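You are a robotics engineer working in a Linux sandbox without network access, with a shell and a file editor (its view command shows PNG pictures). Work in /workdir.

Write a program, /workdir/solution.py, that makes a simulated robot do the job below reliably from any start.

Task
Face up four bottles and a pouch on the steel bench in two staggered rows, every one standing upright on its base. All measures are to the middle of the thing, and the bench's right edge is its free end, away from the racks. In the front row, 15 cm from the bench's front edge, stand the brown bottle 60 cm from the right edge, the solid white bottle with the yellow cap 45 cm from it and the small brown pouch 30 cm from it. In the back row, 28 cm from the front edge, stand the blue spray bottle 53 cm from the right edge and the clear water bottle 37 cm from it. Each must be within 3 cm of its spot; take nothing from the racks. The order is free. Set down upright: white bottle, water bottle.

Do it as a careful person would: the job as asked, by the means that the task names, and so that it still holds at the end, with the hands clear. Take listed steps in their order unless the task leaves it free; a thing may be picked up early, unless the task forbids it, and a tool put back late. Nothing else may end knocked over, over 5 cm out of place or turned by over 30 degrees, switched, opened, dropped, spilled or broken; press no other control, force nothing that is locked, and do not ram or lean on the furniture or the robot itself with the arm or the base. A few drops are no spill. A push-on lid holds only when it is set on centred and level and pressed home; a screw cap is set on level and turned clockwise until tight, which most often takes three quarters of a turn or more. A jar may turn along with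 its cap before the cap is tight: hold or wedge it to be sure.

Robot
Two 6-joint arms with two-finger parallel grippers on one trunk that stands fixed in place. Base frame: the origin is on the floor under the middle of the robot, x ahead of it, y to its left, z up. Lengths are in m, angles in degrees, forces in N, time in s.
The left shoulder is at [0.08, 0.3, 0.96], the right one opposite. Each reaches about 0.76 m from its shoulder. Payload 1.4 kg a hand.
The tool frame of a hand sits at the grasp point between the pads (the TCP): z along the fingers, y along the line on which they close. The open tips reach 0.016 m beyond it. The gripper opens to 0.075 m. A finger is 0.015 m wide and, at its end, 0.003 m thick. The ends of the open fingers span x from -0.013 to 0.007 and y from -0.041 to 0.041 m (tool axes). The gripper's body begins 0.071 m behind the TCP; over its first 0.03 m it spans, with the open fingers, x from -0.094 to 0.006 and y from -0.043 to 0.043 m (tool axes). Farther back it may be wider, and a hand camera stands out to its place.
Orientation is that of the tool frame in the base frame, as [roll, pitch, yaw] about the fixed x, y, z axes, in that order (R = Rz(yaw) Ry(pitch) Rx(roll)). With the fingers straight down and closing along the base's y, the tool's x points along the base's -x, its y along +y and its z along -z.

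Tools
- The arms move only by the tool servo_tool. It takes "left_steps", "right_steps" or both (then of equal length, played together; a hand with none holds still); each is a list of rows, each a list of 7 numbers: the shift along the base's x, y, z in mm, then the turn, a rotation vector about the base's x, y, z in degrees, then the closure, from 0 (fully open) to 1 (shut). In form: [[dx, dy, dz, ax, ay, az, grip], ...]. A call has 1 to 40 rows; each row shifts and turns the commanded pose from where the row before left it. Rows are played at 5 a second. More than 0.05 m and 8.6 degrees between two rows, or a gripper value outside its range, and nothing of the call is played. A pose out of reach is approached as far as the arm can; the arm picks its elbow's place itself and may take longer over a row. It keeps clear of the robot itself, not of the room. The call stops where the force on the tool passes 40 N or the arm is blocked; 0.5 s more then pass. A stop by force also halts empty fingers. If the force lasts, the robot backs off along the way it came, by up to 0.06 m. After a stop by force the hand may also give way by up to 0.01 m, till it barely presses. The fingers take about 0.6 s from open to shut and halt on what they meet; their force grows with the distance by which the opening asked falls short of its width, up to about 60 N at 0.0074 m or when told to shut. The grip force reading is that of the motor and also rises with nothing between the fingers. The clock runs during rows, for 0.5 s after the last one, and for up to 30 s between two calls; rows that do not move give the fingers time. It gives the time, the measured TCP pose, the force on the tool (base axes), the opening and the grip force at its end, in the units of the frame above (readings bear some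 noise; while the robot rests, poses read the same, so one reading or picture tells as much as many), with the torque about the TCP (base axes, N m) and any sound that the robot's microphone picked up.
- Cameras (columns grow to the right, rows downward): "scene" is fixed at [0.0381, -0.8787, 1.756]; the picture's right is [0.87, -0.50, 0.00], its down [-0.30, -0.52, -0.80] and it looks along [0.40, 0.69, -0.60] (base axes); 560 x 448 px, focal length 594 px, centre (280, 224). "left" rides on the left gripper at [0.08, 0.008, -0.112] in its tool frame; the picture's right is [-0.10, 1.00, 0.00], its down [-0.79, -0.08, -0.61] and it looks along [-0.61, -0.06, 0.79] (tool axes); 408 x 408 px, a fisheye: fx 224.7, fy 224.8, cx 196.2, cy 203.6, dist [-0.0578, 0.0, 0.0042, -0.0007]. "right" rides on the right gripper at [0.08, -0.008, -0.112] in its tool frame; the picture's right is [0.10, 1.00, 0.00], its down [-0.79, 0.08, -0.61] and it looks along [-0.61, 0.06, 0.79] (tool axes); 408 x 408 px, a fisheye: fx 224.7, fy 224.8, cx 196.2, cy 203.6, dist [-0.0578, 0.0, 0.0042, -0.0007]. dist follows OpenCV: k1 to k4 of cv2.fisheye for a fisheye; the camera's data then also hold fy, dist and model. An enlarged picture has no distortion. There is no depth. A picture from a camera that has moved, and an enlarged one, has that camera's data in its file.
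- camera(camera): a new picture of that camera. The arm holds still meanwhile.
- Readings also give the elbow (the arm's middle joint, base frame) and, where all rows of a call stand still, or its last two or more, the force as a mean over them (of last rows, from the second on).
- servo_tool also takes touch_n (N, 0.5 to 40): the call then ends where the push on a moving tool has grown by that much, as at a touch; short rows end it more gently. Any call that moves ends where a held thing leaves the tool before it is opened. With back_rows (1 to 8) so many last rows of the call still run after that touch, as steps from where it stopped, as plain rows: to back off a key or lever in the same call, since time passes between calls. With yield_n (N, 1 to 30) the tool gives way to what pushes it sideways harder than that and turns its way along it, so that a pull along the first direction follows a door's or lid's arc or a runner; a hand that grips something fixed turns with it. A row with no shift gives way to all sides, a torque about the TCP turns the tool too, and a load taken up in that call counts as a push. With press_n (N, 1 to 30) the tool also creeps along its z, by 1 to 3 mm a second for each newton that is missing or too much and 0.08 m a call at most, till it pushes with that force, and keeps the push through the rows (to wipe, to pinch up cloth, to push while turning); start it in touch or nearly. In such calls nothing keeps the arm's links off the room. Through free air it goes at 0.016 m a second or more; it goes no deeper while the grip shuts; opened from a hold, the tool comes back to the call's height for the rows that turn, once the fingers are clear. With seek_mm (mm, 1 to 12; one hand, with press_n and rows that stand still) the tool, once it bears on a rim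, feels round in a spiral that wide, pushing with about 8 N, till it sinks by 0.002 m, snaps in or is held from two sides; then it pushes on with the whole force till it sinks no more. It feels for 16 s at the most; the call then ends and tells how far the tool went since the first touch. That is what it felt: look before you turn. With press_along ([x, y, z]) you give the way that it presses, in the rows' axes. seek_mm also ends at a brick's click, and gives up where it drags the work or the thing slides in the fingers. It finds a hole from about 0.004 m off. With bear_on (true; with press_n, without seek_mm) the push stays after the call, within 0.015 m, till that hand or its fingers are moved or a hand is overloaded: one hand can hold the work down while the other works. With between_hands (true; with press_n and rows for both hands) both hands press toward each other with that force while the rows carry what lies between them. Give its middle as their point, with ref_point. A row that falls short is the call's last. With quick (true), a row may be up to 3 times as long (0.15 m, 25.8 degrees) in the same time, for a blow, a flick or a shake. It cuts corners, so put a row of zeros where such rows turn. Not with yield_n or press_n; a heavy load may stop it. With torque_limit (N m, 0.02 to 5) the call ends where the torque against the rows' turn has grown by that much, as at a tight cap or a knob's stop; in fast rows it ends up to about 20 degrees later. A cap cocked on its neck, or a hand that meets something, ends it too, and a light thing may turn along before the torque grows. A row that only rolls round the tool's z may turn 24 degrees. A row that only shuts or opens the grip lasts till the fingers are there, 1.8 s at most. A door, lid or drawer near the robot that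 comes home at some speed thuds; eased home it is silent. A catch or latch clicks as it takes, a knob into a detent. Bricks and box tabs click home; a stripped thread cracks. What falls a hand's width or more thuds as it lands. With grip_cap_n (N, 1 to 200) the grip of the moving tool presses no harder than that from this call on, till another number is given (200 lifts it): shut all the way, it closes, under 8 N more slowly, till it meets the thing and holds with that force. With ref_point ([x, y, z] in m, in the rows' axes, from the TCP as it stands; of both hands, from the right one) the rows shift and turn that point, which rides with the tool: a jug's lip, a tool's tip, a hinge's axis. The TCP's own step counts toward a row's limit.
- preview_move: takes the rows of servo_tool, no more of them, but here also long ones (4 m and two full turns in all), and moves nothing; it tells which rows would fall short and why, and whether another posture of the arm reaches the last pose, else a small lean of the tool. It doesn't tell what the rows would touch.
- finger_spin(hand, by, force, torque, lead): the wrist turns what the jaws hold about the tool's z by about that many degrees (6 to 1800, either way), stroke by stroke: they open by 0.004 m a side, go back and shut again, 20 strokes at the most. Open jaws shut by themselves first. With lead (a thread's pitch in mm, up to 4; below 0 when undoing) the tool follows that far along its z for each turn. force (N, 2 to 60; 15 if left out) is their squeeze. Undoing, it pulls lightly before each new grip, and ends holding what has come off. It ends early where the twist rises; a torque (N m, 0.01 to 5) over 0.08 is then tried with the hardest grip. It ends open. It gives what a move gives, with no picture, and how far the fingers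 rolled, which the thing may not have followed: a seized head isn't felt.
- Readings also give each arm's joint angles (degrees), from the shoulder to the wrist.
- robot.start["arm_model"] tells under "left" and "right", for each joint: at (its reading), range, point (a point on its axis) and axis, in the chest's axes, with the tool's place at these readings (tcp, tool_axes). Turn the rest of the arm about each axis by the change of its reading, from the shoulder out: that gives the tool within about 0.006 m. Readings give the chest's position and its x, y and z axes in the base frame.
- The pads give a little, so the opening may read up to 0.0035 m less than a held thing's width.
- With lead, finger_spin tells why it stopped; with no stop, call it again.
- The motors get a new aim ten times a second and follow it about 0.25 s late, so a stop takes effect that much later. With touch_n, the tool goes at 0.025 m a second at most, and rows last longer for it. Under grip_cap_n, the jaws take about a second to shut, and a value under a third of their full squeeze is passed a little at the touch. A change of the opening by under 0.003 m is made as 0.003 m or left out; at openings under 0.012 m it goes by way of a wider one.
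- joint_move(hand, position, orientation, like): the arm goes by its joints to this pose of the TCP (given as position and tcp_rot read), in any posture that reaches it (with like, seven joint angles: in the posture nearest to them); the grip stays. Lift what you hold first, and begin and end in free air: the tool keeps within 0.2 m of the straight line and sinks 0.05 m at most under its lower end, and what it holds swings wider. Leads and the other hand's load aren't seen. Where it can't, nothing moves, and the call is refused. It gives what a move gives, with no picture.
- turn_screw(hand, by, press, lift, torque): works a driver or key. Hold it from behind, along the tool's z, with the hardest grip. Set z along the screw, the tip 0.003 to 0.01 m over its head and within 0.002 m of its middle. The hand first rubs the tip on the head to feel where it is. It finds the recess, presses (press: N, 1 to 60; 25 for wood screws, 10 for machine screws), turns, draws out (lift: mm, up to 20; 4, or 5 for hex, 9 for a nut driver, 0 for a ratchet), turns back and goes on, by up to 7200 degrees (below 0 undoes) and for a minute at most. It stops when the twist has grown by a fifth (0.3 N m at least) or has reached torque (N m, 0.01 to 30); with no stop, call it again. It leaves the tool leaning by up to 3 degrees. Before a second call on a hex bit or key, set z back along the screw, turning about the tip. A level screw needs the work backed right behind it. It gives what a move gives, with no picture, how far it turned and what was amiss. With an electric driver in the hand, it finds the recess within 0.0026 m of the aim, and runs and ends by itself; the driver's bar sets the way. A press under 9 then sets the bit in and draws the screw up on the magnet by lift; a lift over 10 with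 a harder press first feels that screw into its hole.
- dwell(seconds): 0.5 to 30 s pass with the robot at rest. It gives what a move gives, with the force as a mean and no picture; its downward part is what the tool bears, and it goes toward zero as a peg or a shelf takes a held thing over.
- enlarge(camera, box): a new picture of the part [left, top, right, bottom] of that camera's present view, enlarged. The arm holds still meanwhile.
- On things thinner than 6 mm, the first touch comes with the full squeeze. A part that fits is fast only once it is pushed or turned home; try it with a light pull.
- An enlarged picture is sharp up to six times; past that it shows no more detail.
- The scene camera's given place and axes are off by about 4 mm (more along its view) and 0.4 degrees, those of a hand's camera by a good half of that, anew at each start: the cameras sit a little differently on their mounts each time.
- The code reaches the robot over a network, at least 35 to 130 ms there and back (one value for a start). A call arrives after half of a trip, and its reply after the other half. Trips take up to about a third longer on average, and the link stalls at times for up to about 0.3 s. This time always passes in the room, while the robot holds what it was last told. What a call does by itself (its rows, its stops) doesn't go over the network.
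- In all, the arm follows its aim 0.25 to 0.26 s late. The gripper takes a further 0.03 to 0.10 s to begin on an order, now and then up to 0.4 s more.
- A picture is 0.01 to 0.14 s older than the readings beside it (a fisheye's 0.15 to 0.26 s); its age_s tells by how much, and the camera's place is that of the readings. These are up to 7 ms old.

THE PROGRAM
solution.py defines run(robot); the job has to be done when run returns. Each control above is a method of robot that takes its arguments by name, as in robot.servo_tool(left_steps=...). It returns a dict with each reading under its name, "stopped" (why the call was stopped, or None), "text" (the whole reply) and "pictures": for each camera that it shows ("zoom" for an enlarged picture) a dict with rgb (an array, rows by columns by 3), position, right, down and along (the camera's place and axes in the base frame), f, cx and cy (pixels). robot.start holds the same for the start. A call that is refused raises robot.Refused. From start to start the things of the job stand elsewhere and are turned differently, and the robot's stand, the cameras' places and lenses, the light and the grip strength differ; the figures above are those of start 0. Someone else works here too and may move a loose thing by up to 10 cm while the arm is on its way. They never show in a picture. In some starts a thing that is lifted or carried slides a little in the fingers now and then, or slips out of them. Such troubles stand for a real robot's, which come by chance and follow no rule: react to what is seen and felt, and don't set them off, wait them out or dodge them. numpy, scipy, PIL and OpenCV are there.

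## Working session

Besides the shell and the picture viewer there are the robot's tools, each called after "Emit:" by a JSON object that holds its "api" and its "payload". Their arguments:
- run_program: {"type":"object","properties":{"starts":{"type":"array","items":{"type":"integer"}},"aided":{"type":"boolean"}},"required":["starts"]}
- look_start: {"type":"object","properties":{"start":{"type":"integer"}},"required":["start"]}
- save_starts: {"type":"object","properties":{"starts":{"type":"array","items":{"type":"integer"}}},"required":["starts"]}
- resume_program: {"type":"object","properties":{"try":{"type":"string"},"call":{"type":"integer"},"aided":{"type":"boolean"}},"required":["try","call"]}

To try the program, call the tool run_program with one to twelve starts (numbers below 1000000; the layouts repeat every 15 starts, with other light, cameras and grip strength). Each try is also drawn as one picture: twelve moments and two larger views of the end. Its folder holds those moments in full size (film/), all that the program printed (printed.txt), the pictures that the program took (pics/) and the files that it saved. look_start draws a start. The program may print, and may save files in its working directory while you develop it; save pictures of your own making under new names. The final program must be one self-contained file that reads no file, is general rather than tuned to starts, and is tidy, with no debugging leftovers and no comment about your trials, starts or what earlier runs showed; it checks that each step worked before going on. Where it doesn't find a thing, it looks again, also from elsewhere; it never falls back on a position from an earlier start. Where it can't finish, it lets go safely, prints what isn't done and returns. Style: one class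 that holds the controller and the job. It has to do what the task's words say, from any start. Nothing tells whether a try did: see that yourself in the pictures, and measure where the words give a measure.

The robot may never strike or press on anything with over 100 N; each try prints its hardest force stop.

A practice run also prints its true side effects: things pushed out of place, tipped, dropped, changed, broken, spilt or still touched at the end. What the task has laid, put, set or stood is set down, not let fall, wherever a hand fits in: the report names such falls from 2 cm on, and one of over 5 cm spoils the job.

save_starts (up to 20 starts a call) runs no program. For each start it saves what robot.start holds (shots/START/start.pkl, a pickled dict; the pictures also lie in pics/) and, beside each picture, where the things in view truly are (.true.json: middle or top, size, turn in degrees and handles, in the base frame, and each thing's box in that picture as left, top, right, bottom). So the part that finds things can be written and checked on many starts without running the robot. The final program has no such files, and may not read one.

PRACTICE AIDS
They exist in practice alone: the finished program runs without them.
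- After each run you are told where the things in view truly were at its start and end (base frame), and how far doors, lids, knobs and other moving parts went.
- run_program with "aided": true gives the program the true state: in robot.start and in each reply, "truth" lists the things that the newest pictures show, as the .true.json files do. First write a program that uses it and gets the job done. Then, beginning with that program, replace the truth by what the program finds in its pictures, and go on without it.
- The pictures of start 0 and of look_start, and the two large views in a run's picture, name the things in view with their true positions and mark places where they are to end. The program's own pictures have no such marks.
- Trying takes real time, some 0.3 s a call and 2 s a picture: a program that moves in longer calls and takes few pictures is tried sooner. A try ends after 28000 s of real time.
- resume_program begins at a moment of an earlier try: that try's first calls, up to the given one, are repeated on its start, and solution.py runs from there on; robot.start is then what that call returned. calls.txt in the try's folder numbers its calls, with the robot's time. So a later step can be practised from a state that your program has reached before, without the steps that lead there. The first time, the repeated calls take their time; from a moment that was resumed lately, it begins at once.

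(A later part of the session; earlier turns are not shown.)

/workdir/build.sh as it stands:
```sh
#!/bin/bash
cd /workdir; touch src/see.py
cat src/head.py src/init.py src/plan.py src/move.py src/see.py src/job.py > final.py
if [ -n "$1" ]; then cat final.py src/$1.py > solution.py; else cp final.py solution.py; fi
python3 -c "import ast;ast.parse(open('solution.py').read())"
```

```bash
cd /workdir && ./build.sh && wc -l final.py && cat src/head.py src/init.py src/plan.py
```

```text
941 final.py
"""Faces up four bottles and a pouch in two staggered rows on the steel bench.

The things and the bench's corner are found by matching coloured shape models to the
pictures. Each thing is taken by its top, carried just clear of the bench and set down;
after every move the robot looks again and plans anew.

A pose is [x, y, z, yaw, pitch] of the TCP, with the pitch in degrees below the level.
A place is [x, y, yaw] of a thing that stands on the bench.
"""
import heapq
import itertools
from collections import Counter, namedtuple
from types import SimpleNamespace

import cv2
import numpy as np
from scipy.ndimage import distance_transform_edt
from scipy.spatial.transform import Rotation

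# spot: from the bench's front edge and from its right edge. weight: N.
# hold: height of the grasp. gap: finger openings that go with a good hold.
# profile: rows of (height, half length, half thickness, shift along the length, colour
# from this row up to the next).
Thing = namedtuple('Thing', 'spot weight hold gap pitches profile')
THINGS = {
    'brown bottle': Thing((.15, .60), 5.3, .177, (.021, .036), (0, 8, 16, 24), (
        (0, .032, .032, 0, 'dark'), (.040, .034, .034, 0, 'label'),
        (.105, .034, .034, 0, 'dark'), (.128, .033, .033, 0, 'dark'),
        (.147, .027, .027, 0, 'dark'), (.161, .013, .013, 0, 'dark'),
        (.167, .015, .015, 0, 'cap'), (.186, .015, .015, 0, None))),
    'white bottle': Thing((.15, .45), 5.6, .188, (.021, .036), (0, 8, 16, 24), (
        (0, .031, .031, 0, 'white'), (.018, .0345, .0345, 0, 'label'),
        (.039, .034, .034, 0, 'green'), (.074, .034, .034, 0, 'white'),
        (.102, .0335, .0335, 0, 'white'), (.114, .029, .029, 0, 'white'),
        (.128, .0335, .0335, 0, 'white'), (.156, .0315, .0315, 0, 'white'),
        (.176, .0145, .0145, 0, 'yellow'), (.198, .015, .015, 0, None))),
    'pouch': Thing((.15, .30), 6.2, .2, (.0007, .02), (24, 32, 40), (
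        (0, .046, .027, 0, 'brown'), (.070, .048, .031, 0, 'brown'),
        (.137, .049, .019, 0, 'brown'), (.185, .056, .007, 0, 'brown'),
        (.212, .057, .002, 0, None))),
    'spray bottle': Thing((.28, .53), 5.0, .223, (.016, .031), (0, 8, 16, 24), (
        (0, .040, .026, .005, 'blue'), (.048, .044, .024, .005, 'blue'),
        (.087, .035, .020, .005, 'blue'), (.132, .024, .020, .005, 'clear'),
        (.178, .015, .016, .005, 'navy'), (.200, .014, .012, .005, 'navy'),
        (.212, .036, .0125, .011, 'navy'), (.238, .034, .0125, .002, None))),
    'water bottle': Thing((.28, .37), 4.6, .205, (.021, .038), (0, 8, 16, 24), (
        (0, .031, .031, 0, 'clear'), (.063, .0325, .0325, 0, 'paper'),
        (.109, .0325, .0325, 0, 'clear'), (.135, .031, .031, 0, 'clear'),
        (.190, .0125, .0125, 0, 'clear'), (.195, .0155, .0155, 0, 'yellow'),
        (.214, .0155, .0155, 0, None))),
}
# Mean and spread of the logarithms of brightness, red over green and blue over green.
COLOURS = {
    'dark': ((3.45, .30, -.06), (.40, .14, .30)),
    'label': ((4.9, 0, -.27), (.80, .11, .06)),
    'cap': ((5.25, -.03, -.04), (.18, .10, .04)),
    'white': ((5.25, -.13, .08), (.25, .16, .05)),
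    'green': ((4.3, -.78, -.18), (1., .23, .10)),
    'yellow': ((4.8, .10, -1.), (1., .13, .22)),
    'clear': ((4.85, -.08, -.01), (.17, .14, .04)),
    'paper': ((5.25, -.08, 0), (.15, .11, .05)),
    'blue': ((4.6, -.64, .45), (1., .19, .11)),
    'navy': ((4.35, -.37, .77), (1., .45, .17)),
    'brown': ((4.1, .23, -.30), (.80, .07, .17)),
}
FLAT = ('spray bottle', 'pouch')    # these have to be taken along their length

BENCH_TOP = 0.9
SLAB = 0.028                        # thickness of the bench's top
UP = np.array([0., 0., 1.])
SIDES = {'left': 1, 'right': -1}
UPPER_ARM, FOREARM = 0.264, 0.2522
FULL_REACH = 0.511                  # from the shoulder to the wrist
STIFFNESS = (10, 80, 80)            # N m per radian of the wrist, elbow and shoulder
# Balls (x, y, z, radius, in tool axes) that cover an open finger and the rest of the hand.
FINGER = np.array([[-.003, .041, .008, .009], [-.009, .046, -.016, .014],
                   [-.015, .050, -.048, .020], [-.050, .050, -.048, .020]])
HAND = np.array([[-.017, .022, -.085, .024], [-.017, -.022, -.085, .024],
                 [-.044, 0, -.120, .032], [-.044, 0, -.166, .034],
                 [.005, 0, -.125, .010], [.030, 0, -.125, .010], [.055, 0, -.125, .010],
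                 [.090, 0, -.122, .025]])
VOXEL = 0.004
LIFT = 0.028                        # carrying height
STAND_OFF = 0.075                   # from where a thing is looked at and approached
LEAST_ROOM = 0.008                  # no way with less clearance is taken
BARRED = 100                        # the cost of such a way
MOST_MOVES = 24
TOLERANCE = 0.03
AIM = 0.013                         # a thing that misses its spot by more is set again
LIP = (.006, .009)                  # by which the bench's top stands out in front and at the right
# The usual errors of a hand's and of the scene camera's pose: a turn, then a shift.
HAND_ERROR = np.array([3, 3, 2.5, .007, .007, .006])
SCENE_ERROR = np.array([.35, .35, .35, .004, .004, .004])
# Scores of a match between a template and a picture.
CHANCE = 0.25                       # what any part of a picture scores
GLIMPSED, FOUND = 0.12, 0.25        # what a thing scores beyond that
PRIOR = 0.01                        # what a camera's usual error costs
# Poses of the left hand, mirrored for the right one, from which the bench is looked over.
# The first is the hand's rest; the next two show the bench's right edge and front edge.
LOOKOUTS = ((.25, .3, 1.1, 0, 33), (.28, .44, 1.13, 0, 33), (.25, .3, 1.08, 0, 38),
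            (.27, .3, 1.2, 0, 35), (.26, .18, 1.15, -5, 33))


class FacingJob:
    """The controller of both arms and the job that they do."""

    def __init__(self, robot):
        self.robot = robot
        self.reading = robot.start
        self.aims = {hand: self.measured(hand) for hand in SIDES}
        self.poses = {hand: np.array([*self.aims[hand][0], 0, 90]) for hand in SIDES}
        self.grips = {hand: 0. for hand in SIDES}
        # How each hand and the scene camera are truly turned and shifted from their readings.
        self.errors = {camera: np.zeros(6) for camera in ('scene', *SIDES)}
        self.fields = {name: self.distance_field(name) for name in THINGS}
        self.templates = {name: self.template(name) for name in THINGS}
        self.random = np.random.default_rng(0)
        self.places = {}
        self.seen = set()
        self.corner = None

    # ------------------------------------------------------------------ the arm's model

    @staticmethod
    def heading(yaw):
        yaw = np.radians(yaw)
        return np.stack([np.cos(yaw), np.sin(yaw), 0 * yaw], -1)

    def axes(self, poses):
        """The tool's axes, as columns."""
        ahead, pitch = self.heading(poses[..., 3]), np.radians(poses[..., 4:])
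        return np.stack([-np.sin(pitch) * ahead - np.cos(pitch) * UP, np.cross(UP, ahead),
                         np.cos(pitch) * ahead - np.sin(pitch) * UP], -1)

    def as_read(self, hand, poses):
        """The position and axes that the motors read when a hand truly stands at a pose."""
        error = self.errors[hand]
        back = Rotation.from_rotvec(-error[:3], degrees=True).as_matrix()
        return poses[..., :3] - error[3:], back @ self.axes(poses)

    def posture(self, hand, poses):
        """The wrist, elbow and shoulder joints, their common axis, and the strain of the
        pose: 0 when it is easy, rising toward the joints' limits, BARRED beyond them."""
        def unit(v):
            return v / np.linalg.norm(v, axis=-1, keepdims=True)

        def dot(a, b):
            return np.sum(a * b, -1, keepdims=True)

        position, axes = self.as_read(hand, poses)
        knuckle = position - axes @ [.044, 0, .1663]
        foot = np.array([.06, .3 * SIDES[hand], .96])
        out = unit((knuckle - foot) * [1, 1, 0])
        hinge = np.cross(UP, out)
        sideways = dot(axes[..., 2], hinge)
        link = unit(axes[..., 2] - sideways * hinge)
        wrist, shoulder = knuckle - .074 * link, foot + .02 * out
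        span = np.linalg.norm(wrist - shoulder, axis=-1, keepdims=True)
        chord = (wrist - shoulder) / span
        along = (span ** 2 + UPPER_ARM ** 2 - FOREARM ** 2) / (2 * span)
        rise = np.sqrt(np.maximum(UPPER_ARM ** 2 - along ** 2, 0))
        elbow = shoulder + along * chord + rise * np.cross(chord, hinge)
        fore = wrist - elbow
        bend = np.degrees(np.arctan2(dot(np.cross(fore, link), hinge), dot(fore, link))) - 13.8
        near = np.concatenate([(span - FULL_REACH) / .023 + 1, (.24 - span) / .06, (abs(bend) - 65) / 17,
                               (abs(sideways) - .6) / .3,
                               (.09 - dot(knuckle - foot, out)) / .05], -1).max(-1).clip(0)
        return (wrist, elbow, shoulder), hinge, np.where(near < 1, near ** 2, BARRED)

    def braced(self, hand, pose, load):
        """The position and turn to ask for so that the soft arm sags to the pose under a load.
        A pose that is too far is first drawn in to the arm's reach."""
        (wrist, _, shoulder), hinge, _ = self.posture(hand, pose)
        out, arm = np.cross(hinge, UP), wrist - shoulder
        excess = max(arm @ out - np.sqrt(max(FULL_REACH ** 2 - arm[2] ** 2, 0)), 0)
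        pose = pose - np.append(excess * out, [0, 0])
        tip, axes = self.as_read(hand, pose)
        position, turn = tip, Rotation.from_matrix(axes)
        for joint, stiffness in zip(self.posture(hand, pose)[0], STIFFNESS):
            back = Rotation.from_rotvec(-hinge * load * (out @ (tip - joint)) / stiffness)
            position, turn = joint + back.apply(position - joint), back * turn
        return position, turn

    def balls(self, hand, poses, shut=False):
        """Centres and radii of balls that cover the hand and the forearm."""
        finger = FINGER - [0, .022 * shut, 0, 0]
        local = np.concatenate([finger, finger * [1, -1, 1, 1], HAND])
        centres = poses[..., None, :3] + local[:, :3] @ np.swapaxes(self.axes(poses), -1, -2)
        (wrist, elbow, _), _, _ = self.posture(hand, poses)
        arm = np.stack([wrist + share * (elbow - wrist) for share in (0, .2, .4, .7, 1)], -2)
        return np.concatenate([centres, arm], -2), np.append(local[:, 3], [.038] * 5)

    # ------------------------------------------------------------------ planning

    @staticmethod
    def section(name, heights):
        """Half length, half thickness and shift of a thing at these heights."""
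        table = np.array([row[:4] for row in THINGS[name].profile])
        return [np.interp(heights, table[:, 0], table[:, k]) for k in (1, 2, 3)]

    def distance_field(self, name):
        """Distances to a thing on a grid along it, across it and up from the bench."""
        x, y, z = VOXEL * np.mgrid[0:34, 0:28, 0:80]
        length, thickness, shift = self.section(name, z)
        inside = np.hypot((x - length - shift + thickness).clip(0), y) <= thickness
        return VOXEL * distance_transform_edt(~inside | (z > THINGS[name].profile[-1][0]))

    def room(self, balls, name, place):
        """The clearance between a thing and each of several sweeps of balls."""
        centres, radii = balls
        ahead = self.heading(place[2])
        frame = np.array([ahead, np.cross(UP, ahead), UP], np.float32) / VOXEL
        cells = abs((centres - np.float32([*place[:2], BENCH_TOP])) @ frame.T) + .5
        field = self.fields[name]
        cells = np.minimum(cells.astype(int), np.array(field.shape) - 1)
        gaps = field[cells[..., 0], cells[..., 1], cells[..., 2]] - radii
        return gaps.reshape(len(gaps), -1).min(1)

    @staticmethod
    def risk(room):
        return ((.04 - room).clip(0) / .018) ** 3 + BARRED * (room < LEAST_ROOM)

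    @staticmethod
    def curve(start, middle, end, shares):
        """Poses along the parabola through three poses."""
        t = np.asarray(shares)[:, None]
        start, middle, end = (pose[..., None, :] for pose in (start, middle, end))
        return start + t * (end - start) + 4 * t * (1 - t) * (middle - (start + end) / 2)

    def backed(self, poses, distance):
        """The poses drawn back level from what the fingers point at."""
        poses = np.array(poses)
        poses[..., :3] -= distance * self.heading(poses[..., 3])
        return poses

    def ways(self, name, place, spot):
        """The ways within reach of moving a thing to a spot, for each hand: the poses of
        pick, mid-carry and set-down, their costs, and the balls of the open hand, of the
        shut hand, of the carried thing and of the thing as it stands."""
        thing = THINGS[name]
        yaws = np.arange(-60, 61, 10)
        if name in FLAT:
            yaws = (place[2] + 90) % 180 - 90 + np.array([-10, 0, 10])
        yaw, turn, pitch, bow = np.array(list(itertools.product(
            yaws, np.arange(-45, 46, 15), thing.pitches, (-.04, 0, .04)))).T
        level = np.full(len(yaw), BENCH_TOP + thing.hold)
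        pick = np.stack([place[0] + 0 * yaw, place[1] + 0 * yaw, level, yaw, pitch], -1)
        put = np.stack([spot[0] + 0 * yaw, spot[1] + 0 * yaw, level, yaw + turn, pitch], -1)
        middle = (pick + put) / 2
        stride = np.subtract(spot[:2], place[:2])
        length = np.linalg.norm(stride)
        middle[:, :2] += np.outer(bow, [-stride[1], stride[0]]) / max(length, .1)
        keys = np.stack([pick, middle, put], 1)
        carry = self.curve(pick, middle, put, np.linspace(0, 1, 5 + int(length / .03)))
        carry[..., 2] += LIFT
        ends = np.concatenate([self.backed(keys[:, ::2], STAND_OFF * share)
                               for share in (0, .5, 1)], 1)
        askew = (yaw - place[2] + 90) % 180 - 90 if name in FLAT else 0
        cost = 1 + length + 3 * abs(bow) + (turn / 42) ** 2 + (askew / 20) ** 2
        found = []
        for hand in SIDES:
            strain = self.posture(hand, np.concatenate([carry, ends], 1))[2].max(1)
            able = strain < BARRED
            if able.any():
                low = carry[able] - [0, 0, LIFT / 2, 0, 0]
                sweeps = [self.balls(hand, ends[able]), self.balls(hand, low, True),
                          self.load_balls(name, place, low),
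                          self.load_balls(name, place, low[:1, :1])]
                sweeps = [(centres.astype(np.float32), radii) for centres, radii in sweeps]
                found.append((hand, keys[able], cost[able] + strain[able], sweeps))
        return found

    def load_balls(self, name, place, carry):
        """Balls that cover a thing that is carried along these poses."""
        heights = np.array([.06, .13, THINGS[name].hold])
        length, thickness, _ = self.section(name, heights)
        ahead = self.heading(place[2] + carry[..., 3] - carry[:, :1, 3])
        centres = [carry[..., :3] + (height - THINGS[name].hold) * UP + side * reach * ahead
                   for height, reach in zip(heights, length - thickness) for side in (-1, 1)]
        return np.stack(centres, -2), np.repeat(thickness, 2)

    def best_way(self, name, spot, places, cache, hands=SIDES):
        """The cheapest way to move a thing among the others: cost, hand, key poses.
        A thing may pass another as closely as it already stands to it."""
        move = (name, tuple(places[name]), tuple(spot))
        if move not in cache:
            cache[move] = self.ways(*move)
        best = (BARRED, None, None)
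        for hand, keys, costs, sweeps in cache[move]:
            if hand not in hands:
                continue
            for other, place in places.items():
                pair = (move, hand, other, tuple(place))
                if other != name and pair not in cache:
                    rooms = [self.room(balls, other, place) for balls in sweeps]
                    rooms[-2] += (.02 - rooms[-1]).clip(0)
                    cache[pair] = self.risk(np.min(rooms[:-1], 0))
                costs = costs + cache.get(pair, 0)
            if costs.min() < best[0]:
                best = (costs.min(), hand, keys[costs.argmin()])
        return best

    def spot(self, name):
        """Where a thing belongs, in the base frame."""
        return self.on_bench(*THINGS[name].spot)

    def on_bench(self, inward, leftward):
        ahead = self.heading(self.corner[2])
        return (self.corner[:2] + np.multiply.outer(inward, ahead[:2])
                + np.multiply.outer(leftward, np.cross(UP, ahead)[:2]))

    def side_spots(self, name):
        """Spots near a thing, well inside the bench's edges, where it can wait."""
        inward, leftward = np.meshgrid([.12, .33], np.arange(.10, .85, .095))
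        spots = self.on_bench(inward.ravel(), leftward.ravel())
        away = np.linalg.norm(spots - self.places[name][:2], axis=1)
        return spots[(away > .05) & (away < .28)]

    def plan(self, open_jobs):
        """The cheapest list of moves (thing, spot) that brings these things, or as many of
        them as can be, to their spots. Things may first be put aside, even those that
        already stand right. A state tells at which of its stops each thing is."""
        names, cache = list(self.places), {}
        stops = {name: [self.places[name]] + [np.append(spot, self.places[name][2]) for spot in
                                              (self.spot(name), *self.side_spots(name))]
                 for name in names}

        def left(state):
            return sum(at != 1 and (at > 1 or name in open_jobs) for name, at in zip(names, state))

        start = (0,) * len(names)
        queue, done, best = [(0, 0, start, [], True)], set(), (left(start), [])
        while queue and best[0] and len(done) < 1500:
            _, cost, state, moves, priced = heapq.heappop(queue)
            if not priced:
                before, name, to = moves[-1]
                places = {other: stops[other][at] for other, at in zip(names, before)}
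                price, hand, _ = self.best_way(name, stops[name][to][:2], places, cache)
                if hand:
                    cost += price
                    heapq.heappush(queue, (cost + 1.5 * left(state), cost, state, moves, True))
            elif state not in done:
                done.add(state)
                if left(state) < best[0]:
                    best = (left(state), moves)
                for k, name in enumerate(names):
                    targets = [1] if state[k] > 1 or (state[k] == 0 and name in open_jobs) else []
                    if state[k] == 0 and name in self.seen:
                        targets += range(2, len(stops[name]))
                    for to in targets:
                        after = state[:k] + (to,) + state[k + 1:]
                        heapq.heappush(queue, (cost + 1.5 + 1.5 * left(after), cost, after,
                                               moves + [(state, name, to)], False))
        return [(name, stops[name][to][:2]) for _, name, to in best[1]]

    def route(self, hand, start, end):
        """The best pose for the empty hand to go by between two poses, and its cost."""
        shifts = np.array(list(itertools.product((0, -.05, -.1, -.17), (-.1, -.05, 0, .05, .1),
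                                                 (0, .04, .08, .13), (0,), (0,))))
        vias = np.concatenate([start + share * (end - start) + shifts
                               for share in (.05, .35, .65, .95)])
        t = np.linspace(0, 1, 13)[1:, None]
        poses = np.concatenate([start + t * (vias[:, None] - start),
                                vias[:, None] + t * (end - vias[:, None])], 1)
        cost = self.posture(hand, poses[:, 1:-1])[2].max(1)
        cost += 2 * sum(np.linalg.norm((vias - pose)[:, :3], axis=1) for pose in (start, end))
        balls = self.balls(hand, poses)
        for name, place in self.places.items():
            at_ends = self.room(self.balls(hand, np.array([[start, end]])), name, place)
            cost += self.risk(self.room(balls, name, place) + (.02 - at_ends).clip(0))
        return vias[cost.argmin()], cost.min()
```

```bash
cd /workdir && cat src/move.py src/job.py src/dev.py
```

```text
    # ------------------------------------------------------------------ moving

    def measured(self, hand):
        return (np.array(self.reading[hand + '_position']),
                Rotation.from_euler('xyz', self.reading[hand + '_tcp_rot'], degrees=True))

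    def measured_pose(self, hand):
        """The pose at which a hand truly stands."""
        (position, turn), error = self.measured(hand), self.errors[hand]
        _, across, along = (Rotation.from_rotvec(error[:3], degrees=True) * turn).as_matrix().T
        return np.array([*position + error[3:], np.degrees(np.arctan2(-across[0], across[1])),
                         np.degrees(np.arcsin(-along[2]))])

    def gap(self, hand):
        return self.reading[hand + '_finger_gap']

    def steps(self, hand, poses, loads):
        """The shifts (mm) and turns that take the hand's aim along these poses."""
        steps = []
        for pose, load in zip(poses, loads):
            position, turn = self.braced(hand, pose, load)
            steps.append([*(position - self.aims[hand][0]) * 1000,
                          *(turn * self.aims[hand][1].inv()).as_rotvec(degrees=True)])
            self.aims[hand] = position, turn
        self.poses[hand] = np.array(poses[-1])
        return np.array(steps)

    def play(self, paths, loads=itertools.repeat(0)):
        """Sends each hand along its poses, one a row; tells whether all rows were played."""
        steps = np.array([self.steps(hand, poses, loads) for hand, poses in paths.items()])
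        sizes = np.linalg.norm(steps.reshape(len(paths), -1, 2, 3), axis=-1) / [48, 8.3]
        parts = sizes.max((0, 2)).astype(int) + 1
        steps = np.repeat(steps / parts[:, None], parts, 1).tolist()
        for first in range(0, parts.sum(), 40):
            if not self.send({hand: rows[first:first + 40] for hand, rows in zip(paths, steps)}):
                for hand in paths:
                    self.take_stock(hand)
                return False
        return True

    def send(self, steps):
        try:
            self.reading = self.robot.servo_tool(**{
                hand + '_steps': [row + [self.grips[hand]] for row in rows]
                for hand, rows in steps.items()})
        except self.robot.Refused:
            return False
        return not self.reading['stopped'] and 'out of reach' not in self.reading['text']

    def take_stock(self, hand):
        """Takes the pose at which a hand has come to rest as its aim."""
        self.aims[hand], self.poses[hand] = self.measured(hand), self.measured_pose(hand)

    @staticmethod
    def eased(count):
        t = np.arange(1, count + 1) / count
        return (t + t * t * (3 - 2 * t)) / 2

    def line(self, start, end, step):
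        change = end - start
        count = max(np.linalg.norm(change[:3]) / step, np.linalg.norm(change[3:]) / 5.5, 1)
        return [start + share * change for share in self.eased(int(np.ceil(count)))] + [end]

    def go(self, hand, *ends, step=.033):
        """Moves the hand in straight lines through these poses."""
        poses = [self.poses[hand]]
        for end in ends:
            poses += self.line(poses[-1], end, step)
        return self.play({hand: poses[1:]})

    def travel(self, hand, end, must=False):
        """Takes the empty hand to a pose, around the things."""
        via, cost = self.route(hand, self.poses[hand], end)
        return (must or cost < BARRED) and self.go(hand, via, end)

    def set_grip(self, hand, grip):
        self.grips[hand] = grip
        return self.play({hand: [self.poses[hand]] * 2})

    @staticmethod
    def mirrored(hand, pose):
        return np.array(pose) * [1, SIDES[hand], 1, SIDES[hand], 1]

    def retire(self, hand, lookout=LOOKOUTS[0]):
        """Takes the empty hand to one of its lookouts."""
        pose = self.mirrored(hand, lookout)
        for _ in range(3):
            if np.allclose(self.poses[hand], pose) or self.travel(hand, pose, must=True):
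                break

    def raise_hands(self):
        """Brings both hands from the start to their rest, up past the bench's edge."""
        paths = {}
        for hand, start in self.poses.items():
            above = np.array([.27, start[1], max(start[2], 1.), 0, 85])
            paths[hand] = (self.line(start, above, .033)
                           + self.line(above, self.mirrored(hand, LOOKOUTS[0]), .033))
        count = max(len(path) for path in paths.values())
        self.play({hand: path + path[-1:] * (count - len(path)) for hand, path in paths.items()})

    def withdraw(self, hand):
        """Opens the hand, draws it back from what it held and takes it to its rest."""
        if self.grips[hand]:
            stalled = not self.set_grip(hand, 0.)
            if stalled or np.linalg.norm(self.measured(hand)[0] - self.aims[hand][0]) > .025:
                self.take_stock(hand)
            self.go(hand, self.backed(self.poses[hand], STAND_OFF), step=.018)
        self.retire(hand)

    def grasp(self, hand, name, pose):
        """Closes on a thing from the stand-off; tells whether the fingers hold it."""
        if not self.go(hand, pose, step=.016):
            return False
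        trimmed = pose + np.append((pose - self.measured_pose(hand))[:3].clip(-.012, .012), [0, 0])
        return self.go(hand, trimmed) and self.set_grip(hand, 1.) and self.holds(hand, name)

    def holds(self, hand, name):
        low, high = THINGS[name].gap
        return low <= self.gap(hand) <= high

    def carry(self, hand, name, keys):
        """Lifts, carries and sets down in one go; tells whether the thing got there.
        If the arm is stopped on the way, it sets the thing down where it is."""
        count = int(np.clip(max(np.linalg.norm((keys[2] - keys[0])[:2]) / .013,
                                abs(keys[2, 3] - keys[0, 3]) / 3), 4, 26))
        poses = self.curve(*keys, [0] * 6 + list(self.eased(count)))
        poses[:, 2] += LIFT * np.array([0, 0, .2, .55, .85] + [1] * (count + 1))
        if self.set_down(hand, name, keys[2], poses, [.3, .6, .85] + [1] * (count + 3)):
            return self.holds(hand, name)
        for _ in range(3):
            below = np.where([0, 0, 1, 0, 1], keys[2], self.poses[hand])
            if not self.holds(hand, name) or self.set_down(hand, name, below):
                break
        return False

    def set_down(self, hand, name, end, way=(), loads=()):
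        """Goes along a way and lowers a thing onto the bench. The arm is braced against
        the given shares of the weight, then against less and less as the bench takes it."""
        heights = LIFT * np.array([.75, .45, .2, 0, -.1, -.1, -.1, -.1])
        loads = THINGS[name].weight * np.array([*loads, 1, 1, 1, 1, .8, .55, .25, 0])
        return self.play({hand: [*way, *end + np.outer(heights, [0, 0, 1, 0, 0])]}, loads)

    # ------------------------------------------------------------------ the job

    def changed(self, before, limit):
        """Whether any thing is gone from where it was, or was not there before."""
        return set(before) != set(self.places) or any(
            np.linalg.norm(self.places[name][:2] - place[:2]) > limit
            for name, place in before.items())

    def approach(self, name, spot):
        """Brings a hand before a thing and looks at it from there, following it if it has
        been moved. Gives the hand and the key poses of the move, or None for the poses."""
        hand = None
        for _ in range(4):
            _, able, keys = self.best_way(name, spot, self.places, {}, [hand] if hand else SIDES)
            hand = able or hand
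            if not able or not self.travel(hand, self.backed(keys[0], STAND_OFF)):
                break
            before = dict(self.places)
            if not self.look_closely(hand, name):
                break
            if not self.changed(before, .02):
                keys[:2, :2] += np.outer([1, .5], self.places[name][:2] - keys[0, :2])
                return hand, keys
        return hand, None

    def move_thing(self, name, spot):
        """Moves a thing to a spot; tells whether the hand felt that it went as planned."""
        hand, keys = self.approach(name, spot)
        done = keys is not None and self.grasp(hand, name, keys[0]) and self.carry(hand, name, keys)
        if done:
            self.places[name] = np.append(spot, self.places[name][2] + keys[2, 3] - keys[0, 3])
        if hand:
            self.withdraw(hand)
        return done

    def misses(self):
        """How far each thing that was seen last is from its spot."""
        return {name: np.linalg.norm(self.places[name][:2] - self.spot(name))
                for name in THINGS if name in self.seen}

    def arrange(self):
        """Moves things until all are seen on their spots. A thing that has been set
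        several times is allowed a little more each time."""
        moves, settings = [], Counter()
        self.survey()
        for _ in range(MOST_MOVES):
            moves = moves or self.plan({name for name, miss in self.misses().items()
                                        if miss > AIM + .003 * np.clip(settings[name] - 1, 0, 3)})
            if not moves:
                break
            name, spot = moves.pop(0)
            done = self.move_thing(name, spot)
            settings[name] += done and np.allclose(spot, self.spot(name))
            expected = dict(self.places)
            self.survey()
            if not done or self.changed(expected, .015) or self.seen != set(THINGS):
                moves = []

    def report(self):
        if self.corner is None:
            print('Not done: the things or the edges of the bench were not found.')
            return
        misses = self.misses()
        for name in THINGS:
            if name not in misses:
                print(f'Not done: the {name} is not seen standing on the bench.')
            else:
                verdict = 'Done' if misses[name] <= TOLERANCE else 'Not done'
                print(f'{verdict}: the {name} stands {100 * misses[name]:.1f} cm from its spot.')

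    def run(self):
        try:
            self.raise_hands()
            if self.find_bench():
                self.arrange()
        except self.robot.Refused as refusal:
            print(f'Stopped early, as a call was refused: {refusal}')
        for hand in SIDES:
            self.withdraw(hand)
        self.report()


def run(robot):
    FacingJob(robot).run()


import pickle, time
np.set_printoptions(precision=3, suppress=True, linewidth=200)
NAME={'pine disinfectant bottle':'brown bottle','fabric whitener bottle':'white bottle','glass cleaner spray bottle':'spray bottle','water bottle':'water bottle','small wool wash pouch':'pouch'}
class Spy:
    """Passes calls on, and keeps the truth and the pictures."""
    def __init__(s,robot):
        s.r=robot;s.start=robot.start;s.T={};s.log=[];s.tag='first';s.last=robot.start;s.t0=time.time();s.out=open('log.txt','w');s.corner=None;s.held=None;s.note(robot.start)
        s.Refused=robot.Refused
    def say(s,*a): print('%5.1f r%4d'%(s.last['clock'],time.time()-s.t0),*a,file=s.out,flush=True)
    def note(s,o):
        for t in o.get('truth',[]):
            if t['name'] in NAME:
                n=NAME[t['name']]
                if n in s.T and n!=s.held and np.linalg.norm(np.subtract(t['centre'],s.T[n]['centre']))>.004: s.say('MOVED',n,s.T[n]['centre'],t['centre'],t.get('tilt'),'tcp',s.last['left_position'],s.last['right_position'])
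                s.T[n]=t
            if t['name']=='bench front strip': s.corner=np.array([t['top'][0]-.13,t['top'][1]-.69,0])
    def __getattr__(s,k):
        def call(**kw):
            o=getattr(s.r,k)(**kw)
            if 'clock' in o: s.last=o
            s.note(o)
            if o.get('stopped'): s.say('STOPPED',o['stopped'])
            for l in o['text'].split('\n'):
                if 'sound' in l or 'thud' in l or 'out of reach' in l: s.say(l)
            if o.get('pictures'):
                s.log.append((s.tag,dict(o,all=dict(s.T),corner=s.corner,read={k:v for k,v in s.last.items() if k not in('pictures','truth','arm_model')})))
            return o
        return call
    def save(s): pickle.dump(s.log,open('log.pkl','wb'))
def tyaw(t):
    if 'yaw' in t: return t['yaw']
    c=np.array(t['corners']);d=c[0]-c[2];return round((np.degrees(np.arctan2(d[1],d[0]))+90)%180-90)
class Dev(FacingJob):
    def true(s,n):
        t=s.robot.T.get(n);return (np.array(t['centre']),t.get('tilt'),tyaw(t)) if t else (np.zeros(3),None,None)
    def bench_measures(s,p):
        a=s.heading(s.corner[2]);return (p[..., :2]-s.corner[:2])@np.array([a,np.cross(UP,a)])[:,:2].T
    def plan(s,jobs):
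        m=super().plan(jobs);s.robot.say('plan',[(n[:5],s.bench_measures(p).round(2).tolist()) for n,p in m]);return m
    def locate(s,views,target=None):
        seen=super().locate(views,target);T=s.robot.T
        s.robot.say('  see',' '.join('%s %.1f(%.0f,%.0f%s)'%(n[:3],seen.get(n,0),*((s.places[n][:2]-(s.true(n)[0][:2] if T else 0))*1000),',%.0f'%(s.places[n][2]-(s.true(n)[2] or 0)) if n in FLAT else '') if n in s.places else n[:3]+' ?' for n in THINGS),*[v.camera[0]+str((v.error*[1,1,1,1e3,1e3,1e3]).round().astype(int).tolist()).replace(' ','') for v in views[1:]],'' if len(seen)==5 else 'UNSEEN %s'%(set(THINGS)-set(seen)))
        return seen
    def find_corner(s,views):
        c=super().find_corner(views);s.robot.say('corner',c,s.robot.corner,'scene',(s.errors['scene']*[1,1,1,1e3,1e3,1e3]).round(1));return c
    def survey(s):
        s.robot.tag='survey';super().survey()
    def look_closely(s,h,n):
        s.robot.tag='close '+n;ok=super().look_closely(h,n)
        if not ok: s.robot.say('CLOSE LOOK FAILED',n)
        return ok
    def grasp(s,h,n,pose):
        s.robot.held=n;c0=s.true(n)[0];ok=super().grasp(h,n,pose);c,tilt,_=s.true(n)
        if s.robot.T: s.robot.tag='held';s.robot.camera(camera='scene');c,tilt,_=s.true(n)
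        s.robot.say('grasp',n,h,pose,ok,'gap',s.gap(h),'err',((s.measured_pose(h)-pose)[:3]*1000).round(),'pushed',((c-c0)*1000).round(),tilt);s.z0=c0[2];return ok
    def carry(s,h,n,keys):
        ok=super().carry(h,n,keys);c,tilt,_=s.true(n)
        s.robot.say('carry',keys[2],ok,'gap',s.gap(h),'err',((s.measured_pose(h)-keys[2])[:3]*1000).round(),*(['thing',((c-[*keys[2,:2],s.z0])*1000).round(),tilt] if s.robot.T else []));return ok
    def move_thing(s,n,spot):
        ok=super().move_thing(n,spot);c,tilt,yaw=s.true(n);s.robot.held=None
        s.robot.say('moved',n,ok,*(['off',((c[:2]-spot)*1000).round(),tilt,yaw] if s.robot.T else []));s.robot.save();return ok
def run(robot):
    spy=Spy(robot);job=Dev(spy)
    try: job.run()
    finally:
        spy.save()
        if spy.T: print('true misses',{n[:5]:((job.true(n)[0][:2]-spy.corner[:2]-THINGS[n].spot)*1000).round().tolist() for n in THINGS})
```

```bash
cd /workdir && cat src/see.py
```

```text
    # ------------------------------------------------------------------ pictures

    @staticmethod
    def camera_pose(view, errors=None):
        """The camera's place and axes, for the view's own error or for several errors."""
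        errors = view.error if errors is None else errors
        turn = Rotation.from_rotvec(errors[..., :3], degrees=True).as_matrix()
        picture = view.picture
        return (view.pivot + errors[..., 3:] + turn @ (picture['position'] - view.pivot),
                turn @ np.array([picture['right'], picture['down'], picture['along']]).T)

    def pixels(self, view, points, errors=None):
        """Columns and rows at which points show, for one or for several errors."""
        eye, axes = self.camera_pose(view, errors)
        local = (np.float32(points.reshape(-1, 3)) @ np.float32(axes)
                 - np.float32(eye[..., None, :] @ axes))
        x, y, z = np.moveaxis(local, -1, 0).reshape((3, *eye.shape[:-1], *points.shape[:-1]))
        picture = view.picture
        if picture.get('model') == 'fisheye':
            off = np.sqrt(x * x + y * y) + 1e-9
            angle = np.minimum(np.arctan2(off, z), 1.5)
            scale = angle * np.polyval(np.float32([*picture['dist'][::-1], 1]), angle ** 2) / off
        else:
            scale = 1 / np.maximum(z, .01)
        return picture['cx'] + picture['f'] * scale * x, picture['cy'] + picture['f'] * scale * y

    @staticmethod
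    def sample(image, columns, rows):
        flat = [np.float32(part).reshape(-1, part.shape[-1]) for part in (columns, rows)]
        values = cv2.remap(image, *flat, cv2.INTER_LINEAR, borderValue=(np.nan,) * 3)
        return values.reshape(columns.shape + image.shape[2:])

    def take_view(self, camera):
        """A new picture, with its colours sorted and the robot's own parts marked."""
        picture = self.robot.camera(camera=camera)['pictures'][camera]
        pivot = self.measured(camera)[0] if camera in SIDES else np.array(picture['position'])
        rgb = cv2.GaussianBlur(np.float32(picture['rgb']), (0, 0), .8) + 10
        tones = np.log(np.dstack([rgb.mean(2), rgb[..., ::2] / rgb[..., 1:2]]))
        view = SimpleNamespace(camera=camera, picture=picture, error=self.errors[camera],
                               pivot=pivot, shades=np.sqrt(rgb), likeness={},
                               blocked=np.ones(rgb.shape[:2], np.uint8))
        for colour, (mean, spread) in COLOURS.items():
            distance = np.square((tones - np.float32(mean)) / np.float32(spread)).sum(2)
            view.likeness[colour] = 1 / (1 + (distance / 5) ** 2)
        view.blocked[1:-1, 1:-1] = 0
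        if camera in SIDES:
            rows, columns = np.indices(view.blocked.shape)
            view.blocked[np.hypot(columns - picture['cx'], rows - picture['cy']) > picture['f']] = 1
        sphere = Rotation.random(60, 0).apply(UP)
        for hand in SIDES:
            for centre, radius in zip(*self.balls(hand, self.measured_pose(hand))):
                if (centre - picture['position']) @ picture['along'] > 1.2 * radius:
                    self.cover(view.blocked, view, centre + radius * sphere)
        return view

    def cover(self, mask, view, points):
        corners = np.stack(self.pixels(view, points), -1).reshape(-1, 2)
        cv2.fillConvexPoly(mask, cv2.convexHull(np.int32(corners.round())), 1)

    def hidden(self, view, places):
        """The parts of a view that the robot and these things take up."""
        mask, eye = view.blocked.copy(), self.camera_pose(view)[0]
        for name, place in places.items():
            self.cover(mask, view, self.template_points(name, place, eye, np.s_[3:]))
        return mask

    @staticmethod
    def in_front(view, name, places):
        """The other things that are nearer to the camera than this one."""
        eye = view.picture['position'][:2]
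        away = {other: np.linalg.norm(place[:2] - eye) for other, place in places.items()}
        return {other: place for other, place in places.items() if away[other] < away[name]}

    # ------------------------------------------------------------------ matching

    @staticmethod
    def template(name):
        """Pairs of points, one inside a patch of colour and one outside it, by which a
        thing is known. A point is (height, share of the section to the side, share of it
        toward the eye, step to the side, step up). Each pair comes wide, to compare
        colours, and narrow, to find the edge between them."""
        profile = THINGS[name].profile
        colours = sorted({row[4] for row in profile[:-1]})
        top, narrow, pairs = profile[-1][0], .002, []
        for z in [*np.arange(.004, top - .02, .006), *np.arange(top - .018, top - .002, .002)]:
            colour = [row[4] for row in profile if row[0] <= z][-1]
            share = .45 + z * 77 % .45
            for side in (-1, 1):
                pairs.append((colour, (z, side * share, np.sqrt(1 - share ** 2), 0, 0),
                              (z, side, 0, side * (.95 - share) * .025, 0),
                              (z, side, 0, -side * narrow, 0), (z, side, 0, side * narrow, 0)))
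        for below, above in zip((None, *profile), profile):
            z = above[0]
            for colour, way in ((above[4], 1), (below and below[4], -1)):
                if colour and not (below and below[4] == above[4]):
                    for k, share in enumerate(np.linspace(-.7, .7, 12 if z == top else 6)):
                        rim, wide = (z, share, np.sqrt(1 - share ** 2), 0), .003 * (1 + k % 3)
                        pairs.append((colour, (*rim, way * wide), (*rim, -way * wide),
                                      (*rim, way * narrow), (*rim, -way * narrow)))
        return SimpleNamespace(colours=colours,
                               layer=np.array([colours.index(pair[0]) for pair in pairs]),
                               points=np.array([pair[1:] for pair in pairs]).swapaxes(0, 1))

    def template_points(self, name, places, eye, pick=np.s_[:, :]):
        """The template's points in the base frame, for each of these places of the thing.
        Level positions are worked out as complex numbers."""
        z, side, front, step, rise = np.moveaxis(self.templates[name].points[pick], -1, 0)
        length, thickness, shift = self.section(name, z)
        places = np.asarray(places)[..., None, None, :]
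        x, y, yaw = places[..., 0], places[..., 1], np.radians(places[..., 2])
        bearing = np.arctan2(eye[1] - y, eye[0] - x) - yaw
        if eye[2] > BENCH_TOP + z.max():
            front = np.where(z == z.max(), -front, front)
        toward = np.cos(bearing) / length + 1j * np.sin(bearing) / thickness
        unit = toward / abs(toward) * (front + 1j * side)
        across = thickness * unit.imag + step * np.exp(1j * bearing)
        level = x + 1j * y + (shift + length * unit.real + 1j * across) * np.exp(1j * yaw)
        return np.stack(np.broadcast_arrays(level.real, level.imag, BENCH_TOP + z + rise), -1)

    def layers(self, view, name, others):
        """The likeness to each of a thing's colours, stacked, and the picture's shades;
        both are unknown where something else is in the way."""
        unknown = np.where(self.hidden(view, others), np.float32(np.nan), np.float32(0))
        likeness = [view.likeness[colour] + unknown for colour in self.templates[name].colours]
        return np.concatenate(likeness), view.shades + unknown[..., None]

    def agreement(self, name, layers, columns, rows, pick=np.s_[:], chance=CHANCE):
        """How much better than by chance these pixels agree with a thing's template."""
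        likeness, shades = layers
        offsets = len(shades) * self.templates[name].layer[pick]
        sides = self.sample(likeness, columns[..., :2, :],
                            rows[..., :2, :].clip(0, len(shades) - 1) + offsets)
        votes = sides[..., 0, :] - sides[..., 1, :] - chance
        if rows.shape[-2] > 2:
            sides = self.sample(shades, columns[..., 2:, :], rows[..., 2:, :])
            step = np.square(sides[..., 0, :, :] - sides[..., 1, :, :])
            step = np.sqrt(step @ np.ones(3, np.float32))
            votes += step / (step + 3)
        return np.nansum(votes, -1) / votes.shape[-1]

    def climb(self, score, start, spread, count, rounds):
        """The values near the start that score best, by narrowing random search."""
        best, scatter = np.array(start, float), np.diag(spread)
        for _ in range(rounds):
            steps = self.random.standard_normal((count, len(scatter))) @ scatter
            elite = steps[np.argsort(score(best + steps))[-count // 8:]]
            best += elite.mean(0)
            scatter = (elite - .5 * elite.mean(0)) / np.sqrt(len(elite))
        return best

    def landmarks(self, view, places):
        """The name, template points and layers of each thing, to find a camera's pose by."""
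        eye = self.camera_pose(view)[0]
        return [(name, self.template_points(name, place, eye),
                 self.layers(view, name, self.in_front(view, name, places)))
                for name, place in places.items()]

    def align(self, view, places, target=None):
        """Finds how the hand that took a view truly stood, from the things in it."""
        marks, likely = self.landmarks(view, places), .7 * self.errors[view.camera]

        def score(errors, pick=np.s_[:]):
            total = -PRIOR * np.square((errors - likely) / HAND_ERROR).sum(-1)
            for name, points, layers in marks:
                pixels = self.pixels(view, points[:, pick], errors)
                total += self.agreement(name, layers, *pixels, pick) * (3 if name == target else 1)
            return total

        rough = self.climb(lambda errors: score(errors, np.s_[::5]), view.error, HAND_ERROR, 400, 4)
        view.error = self.climb(score, rough, HAND_ERROR * [.25, .25, .25, .7, .7, .7], 120, 9)

    def calibrate(self, scene):
        """Finds how the scene camera sits on its mount, from the sizes of the things in its
        view and from where the hands stand among them."""
        marks, (eye, axes) = self.landmarks(scene, self.places), self.camera_pose(scene)
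        middles = np.array([[*place[:2], BENCH_TOP + .1] for place in self.places.values()])

        def shifts(errors):
            eyes, turns = self.camera_pose(scene, errors)
            rays = (middles - eye) @ axes @ turns.swapaxes(-1, -2)
            sights = middles - eyes[..., None, :]
            return rays * (sights / rays)[..., 2:] - sights

        def score(errors):
            moved = shifts(errors)
            hands = [(self.errors[hand][3:] + moved.mean(1)) / HAND_ERROR[3:] for hand in SIDES]
            total = -PRIOR * np.square(np.hstack([errors / SCENE_ERROR, *hands])).sum(1)
            for (name, points, layers), shift in zip(marks, moved.swapaxes(0, 1)):
                pixels = self.pixels(scene, points, errors - np.pad(shift, ((0, 0), (3, 0))))
                total += self.agreement(name, layers, *pixels)
            return total

        self.errors['scene'] = self.climb(score, scene.error, SCENE_ERROR, 200, 8)
        moved = shifts(self.errors['scene'])
        for name, shift in zip(self.places, moved):
            self.places[name] = self.places[name] + shift
        for hand in SIDES:
            self.errors[hand] = self.errors[hand] + np.pad(moved.mean(0), (3, 0))

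    # ------------------------------------------------------------------ finding

    def evidence(self, name, views, hiding):
        """A function that tells how much the views speak for a thing standing at given
        places. hiding holds, for each view, the things that may stand in the way."""
        layers = [self.layers(view, name, others) for view, others in zip(views, hiding)]

        def score(places, rough=False):
            pick, chance = (np.s_[:2, ::3], .3 * CHANCE) if rough else (np.s_[:, :], CHANCE)
            total = 0
            for view, layer in zip(views, layers):
                points = self.template_points(name, places, self.camera_pose(view)[0], pick)
                total += self.agreement(name, layer, *self.pixels(view, points), pick[1], chance)
            return total
        return score

    def refine(self, name, score, place, spread):
        return self.climb(score, place, [spread, spread, 1500 * spread * (name in FLAT)], 48, 5)

    def search(self, name, views, places):
        """The likeliest place of a thing on the whole bench, and its score."""
        others = {other: place for other, place in places.items() if other != name}
        score = self.evidence(name, views, [others] * len(views))
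        grid = np.array(list(itertools.product(np.arange(.3, .85, .012), np.arange(-.6, .6, .012),
                                               (-60, 0, 60) if name in FLAT else (0,))))
        rough, tries = score(grid, True), []
        for _ in range(3):
            peak = grid[rough.argmax()]
            rough[np.linalg.norm((grid - peak)[:, :2], axis=1) < .04] = -np.inf
            tries.append(self.refine(name, score, peak, .012))
        if name in places:
            tries.append(self.refine(name, score, places[name], .006))
        worth = score(tries)
        worth[3:] += GLIMPSED
        return tries[worth.argmax()], worth.max()

    def locate(self, views, target=None):
        """Updates the places and the hands' errors from these views, of which the first is
        the scene camera's. Gives the score of each thing that they show."""
        places, seen = dict(self.places), {}
        for name in THINGS:
            place, worth = self.search(name, views[:1], places)
            if worth > GLIMPSED:
                places[name] = place
        for view in views[1:]:
            self.align(view, places)
        for name in THINGS:
            places[name] = self.search(name, views, places)[0]
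        for name in THINGS:
            hiding = [self.in_front(view, name, places) for view in views]
            score = self.evidence(name, views, hiding)
            places[name] = self.refine(name, score, places[name], .004)
            if score(places[name]) > FOUND:
                self.places[name], seen[name] = places[name], score(places[name])
        for view in views[1:]:
            self.align(view, self.places, target)
            self.errors[view.camera] = view.error
        return seen

    def edge_votes(self, view, shades, corners, front):
        """How clearly a view shows the front or the right edge of a bench with these corners."""
        ahead = self.heading(corners[..., 2, None, None])
        along, out = (np.cross(UP, ahead), -ahead) if front else (ahead, np.cross(ahead, UP))
        start = (corners * [1, 1, 0])[..., None, None, :]
        points = (start + np.linspace(.01, .9 if front else .5, 48)[:, None] * along
                  + np.array([-.003, .003, -.007, .007])[:, None, None] * out)
        facing = np.sum((view.picture['position'] - start) * out, -1)[..., 0, 0] > .05
        total = 0
        for level, shown in ((BENCH_TOP, True), (BENCH_TOP - SLAB, facing)):
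            sides = self.sample(shades, *self.pixels(view, points + level * UP))
            steps = np.nan_to_num(sides[..., ::2, :, :] - sides[..., 1::2, :, :])
            steps /= np.linalg.norm(steps, axis=-1, keepdims=True) + 1.5
            stretches = steps.reshape(*steps.shape[:-2], 4, 12, 3).mean(-2)
            clearness = (np.linalg.norm(stretches, axis=-1) - .15).clip(0)
            total += shown * clearness.mean((-1, -2))
        return total

    def find_corner(self, views):
        """The corner between the bench's front edge and right edge, and the bench's yaw.
        None unless both edges show clearly."""
        masks = [cv2.dilate(self.hidden(view, self.places), np.ones((11, 11))) for view in views]
        clear = [np.where(mask[..., None], np.float32(np.nan), view.shades)
                 for view, mask in zip(views, masks)]

        def edge(corners, front):
            return sum(self.edge_votes(*pair, corners, front) for pair in zip(views, clear))

        def first_edge(starts, outward, front):
            grid = starts + np.arange(0, .45, .004)[:, None, None] * outward
            votes = np.array([edge(corners, front) for corners in grid])
            votes[10:] -= .7 * np.maximum.accumulate(votes)[:-10]
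            return grid.reshape(-1, 3)[votes.argmax()]

        nearest = np.min(list(self.places.values()), 0)[:2] - .02
        corner = first_edge(np.array([[*nearest, yaw] for yaw in range(-10, 11)]), [-1, 0, 0], True)
        corner = first_edge(corner[None], np.cross(self.heading(corner[2]), UP), False)
        corner = self.climb(lambda corners: edge(corners, True) + edge(corners, False),
                            corner, [.003, .003, .4], 48, 5)
        return corner + [*LIP, 0] if min(edge(corner, True), edge(corner, False)) > .2 else None

    def look(self, lookout):
        """Takes both hands to a lookout and finds the things from there; gives the views."""
        for hand in SIDES:
            self.retire(hand, lookout)
        views = [self.take_view(camera) for camera in ('scene', *SIDES)]
        self.seen = set(self.locate(views))
        return views

    def find_bench(self):
        """Looks from one lookout after another until the bench's corner shows clearly."""
        views = []
        for count, lookout in enumerate(LOOKOUTS, 1):
            fresh = self.look(lookout)
            if len(self.seen) >= 3 and not views:
                self.calibrate(fresh[0])
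                views = self.look(lookout)
            elif len(self.seen) >= 3:
                views += fresh[1:]
            if views and count >= 3:
                self.corner = self.find_corner(views)
                if self.corner is not None:
                    return True
        return False

    def survey(self):
        """Looks over the bench, and again from elsewhere while a thing isn't found."""
        seen = set()
        for lookout in LOOKOUTS:
            self.look(lookout)
            seen |= self.seen
            if seen == set(THINGS):
                break
        self.seen = seen
        for hand in SIDES:
            self.retire(hand)

    def look_closely(self, hand, name):
        """Looks at a thing from just before it; tells whether the hand's camera shows it."""
        scene, view = self.take_view('scene'), self.take_view(hand)
        if name not in self.locate([scene, view], name):
            return False
        score = self.evidence(name, [view], [self.in_front(view, name, self.places)])
        return score(self.places[name]) > GLIMPSED
```

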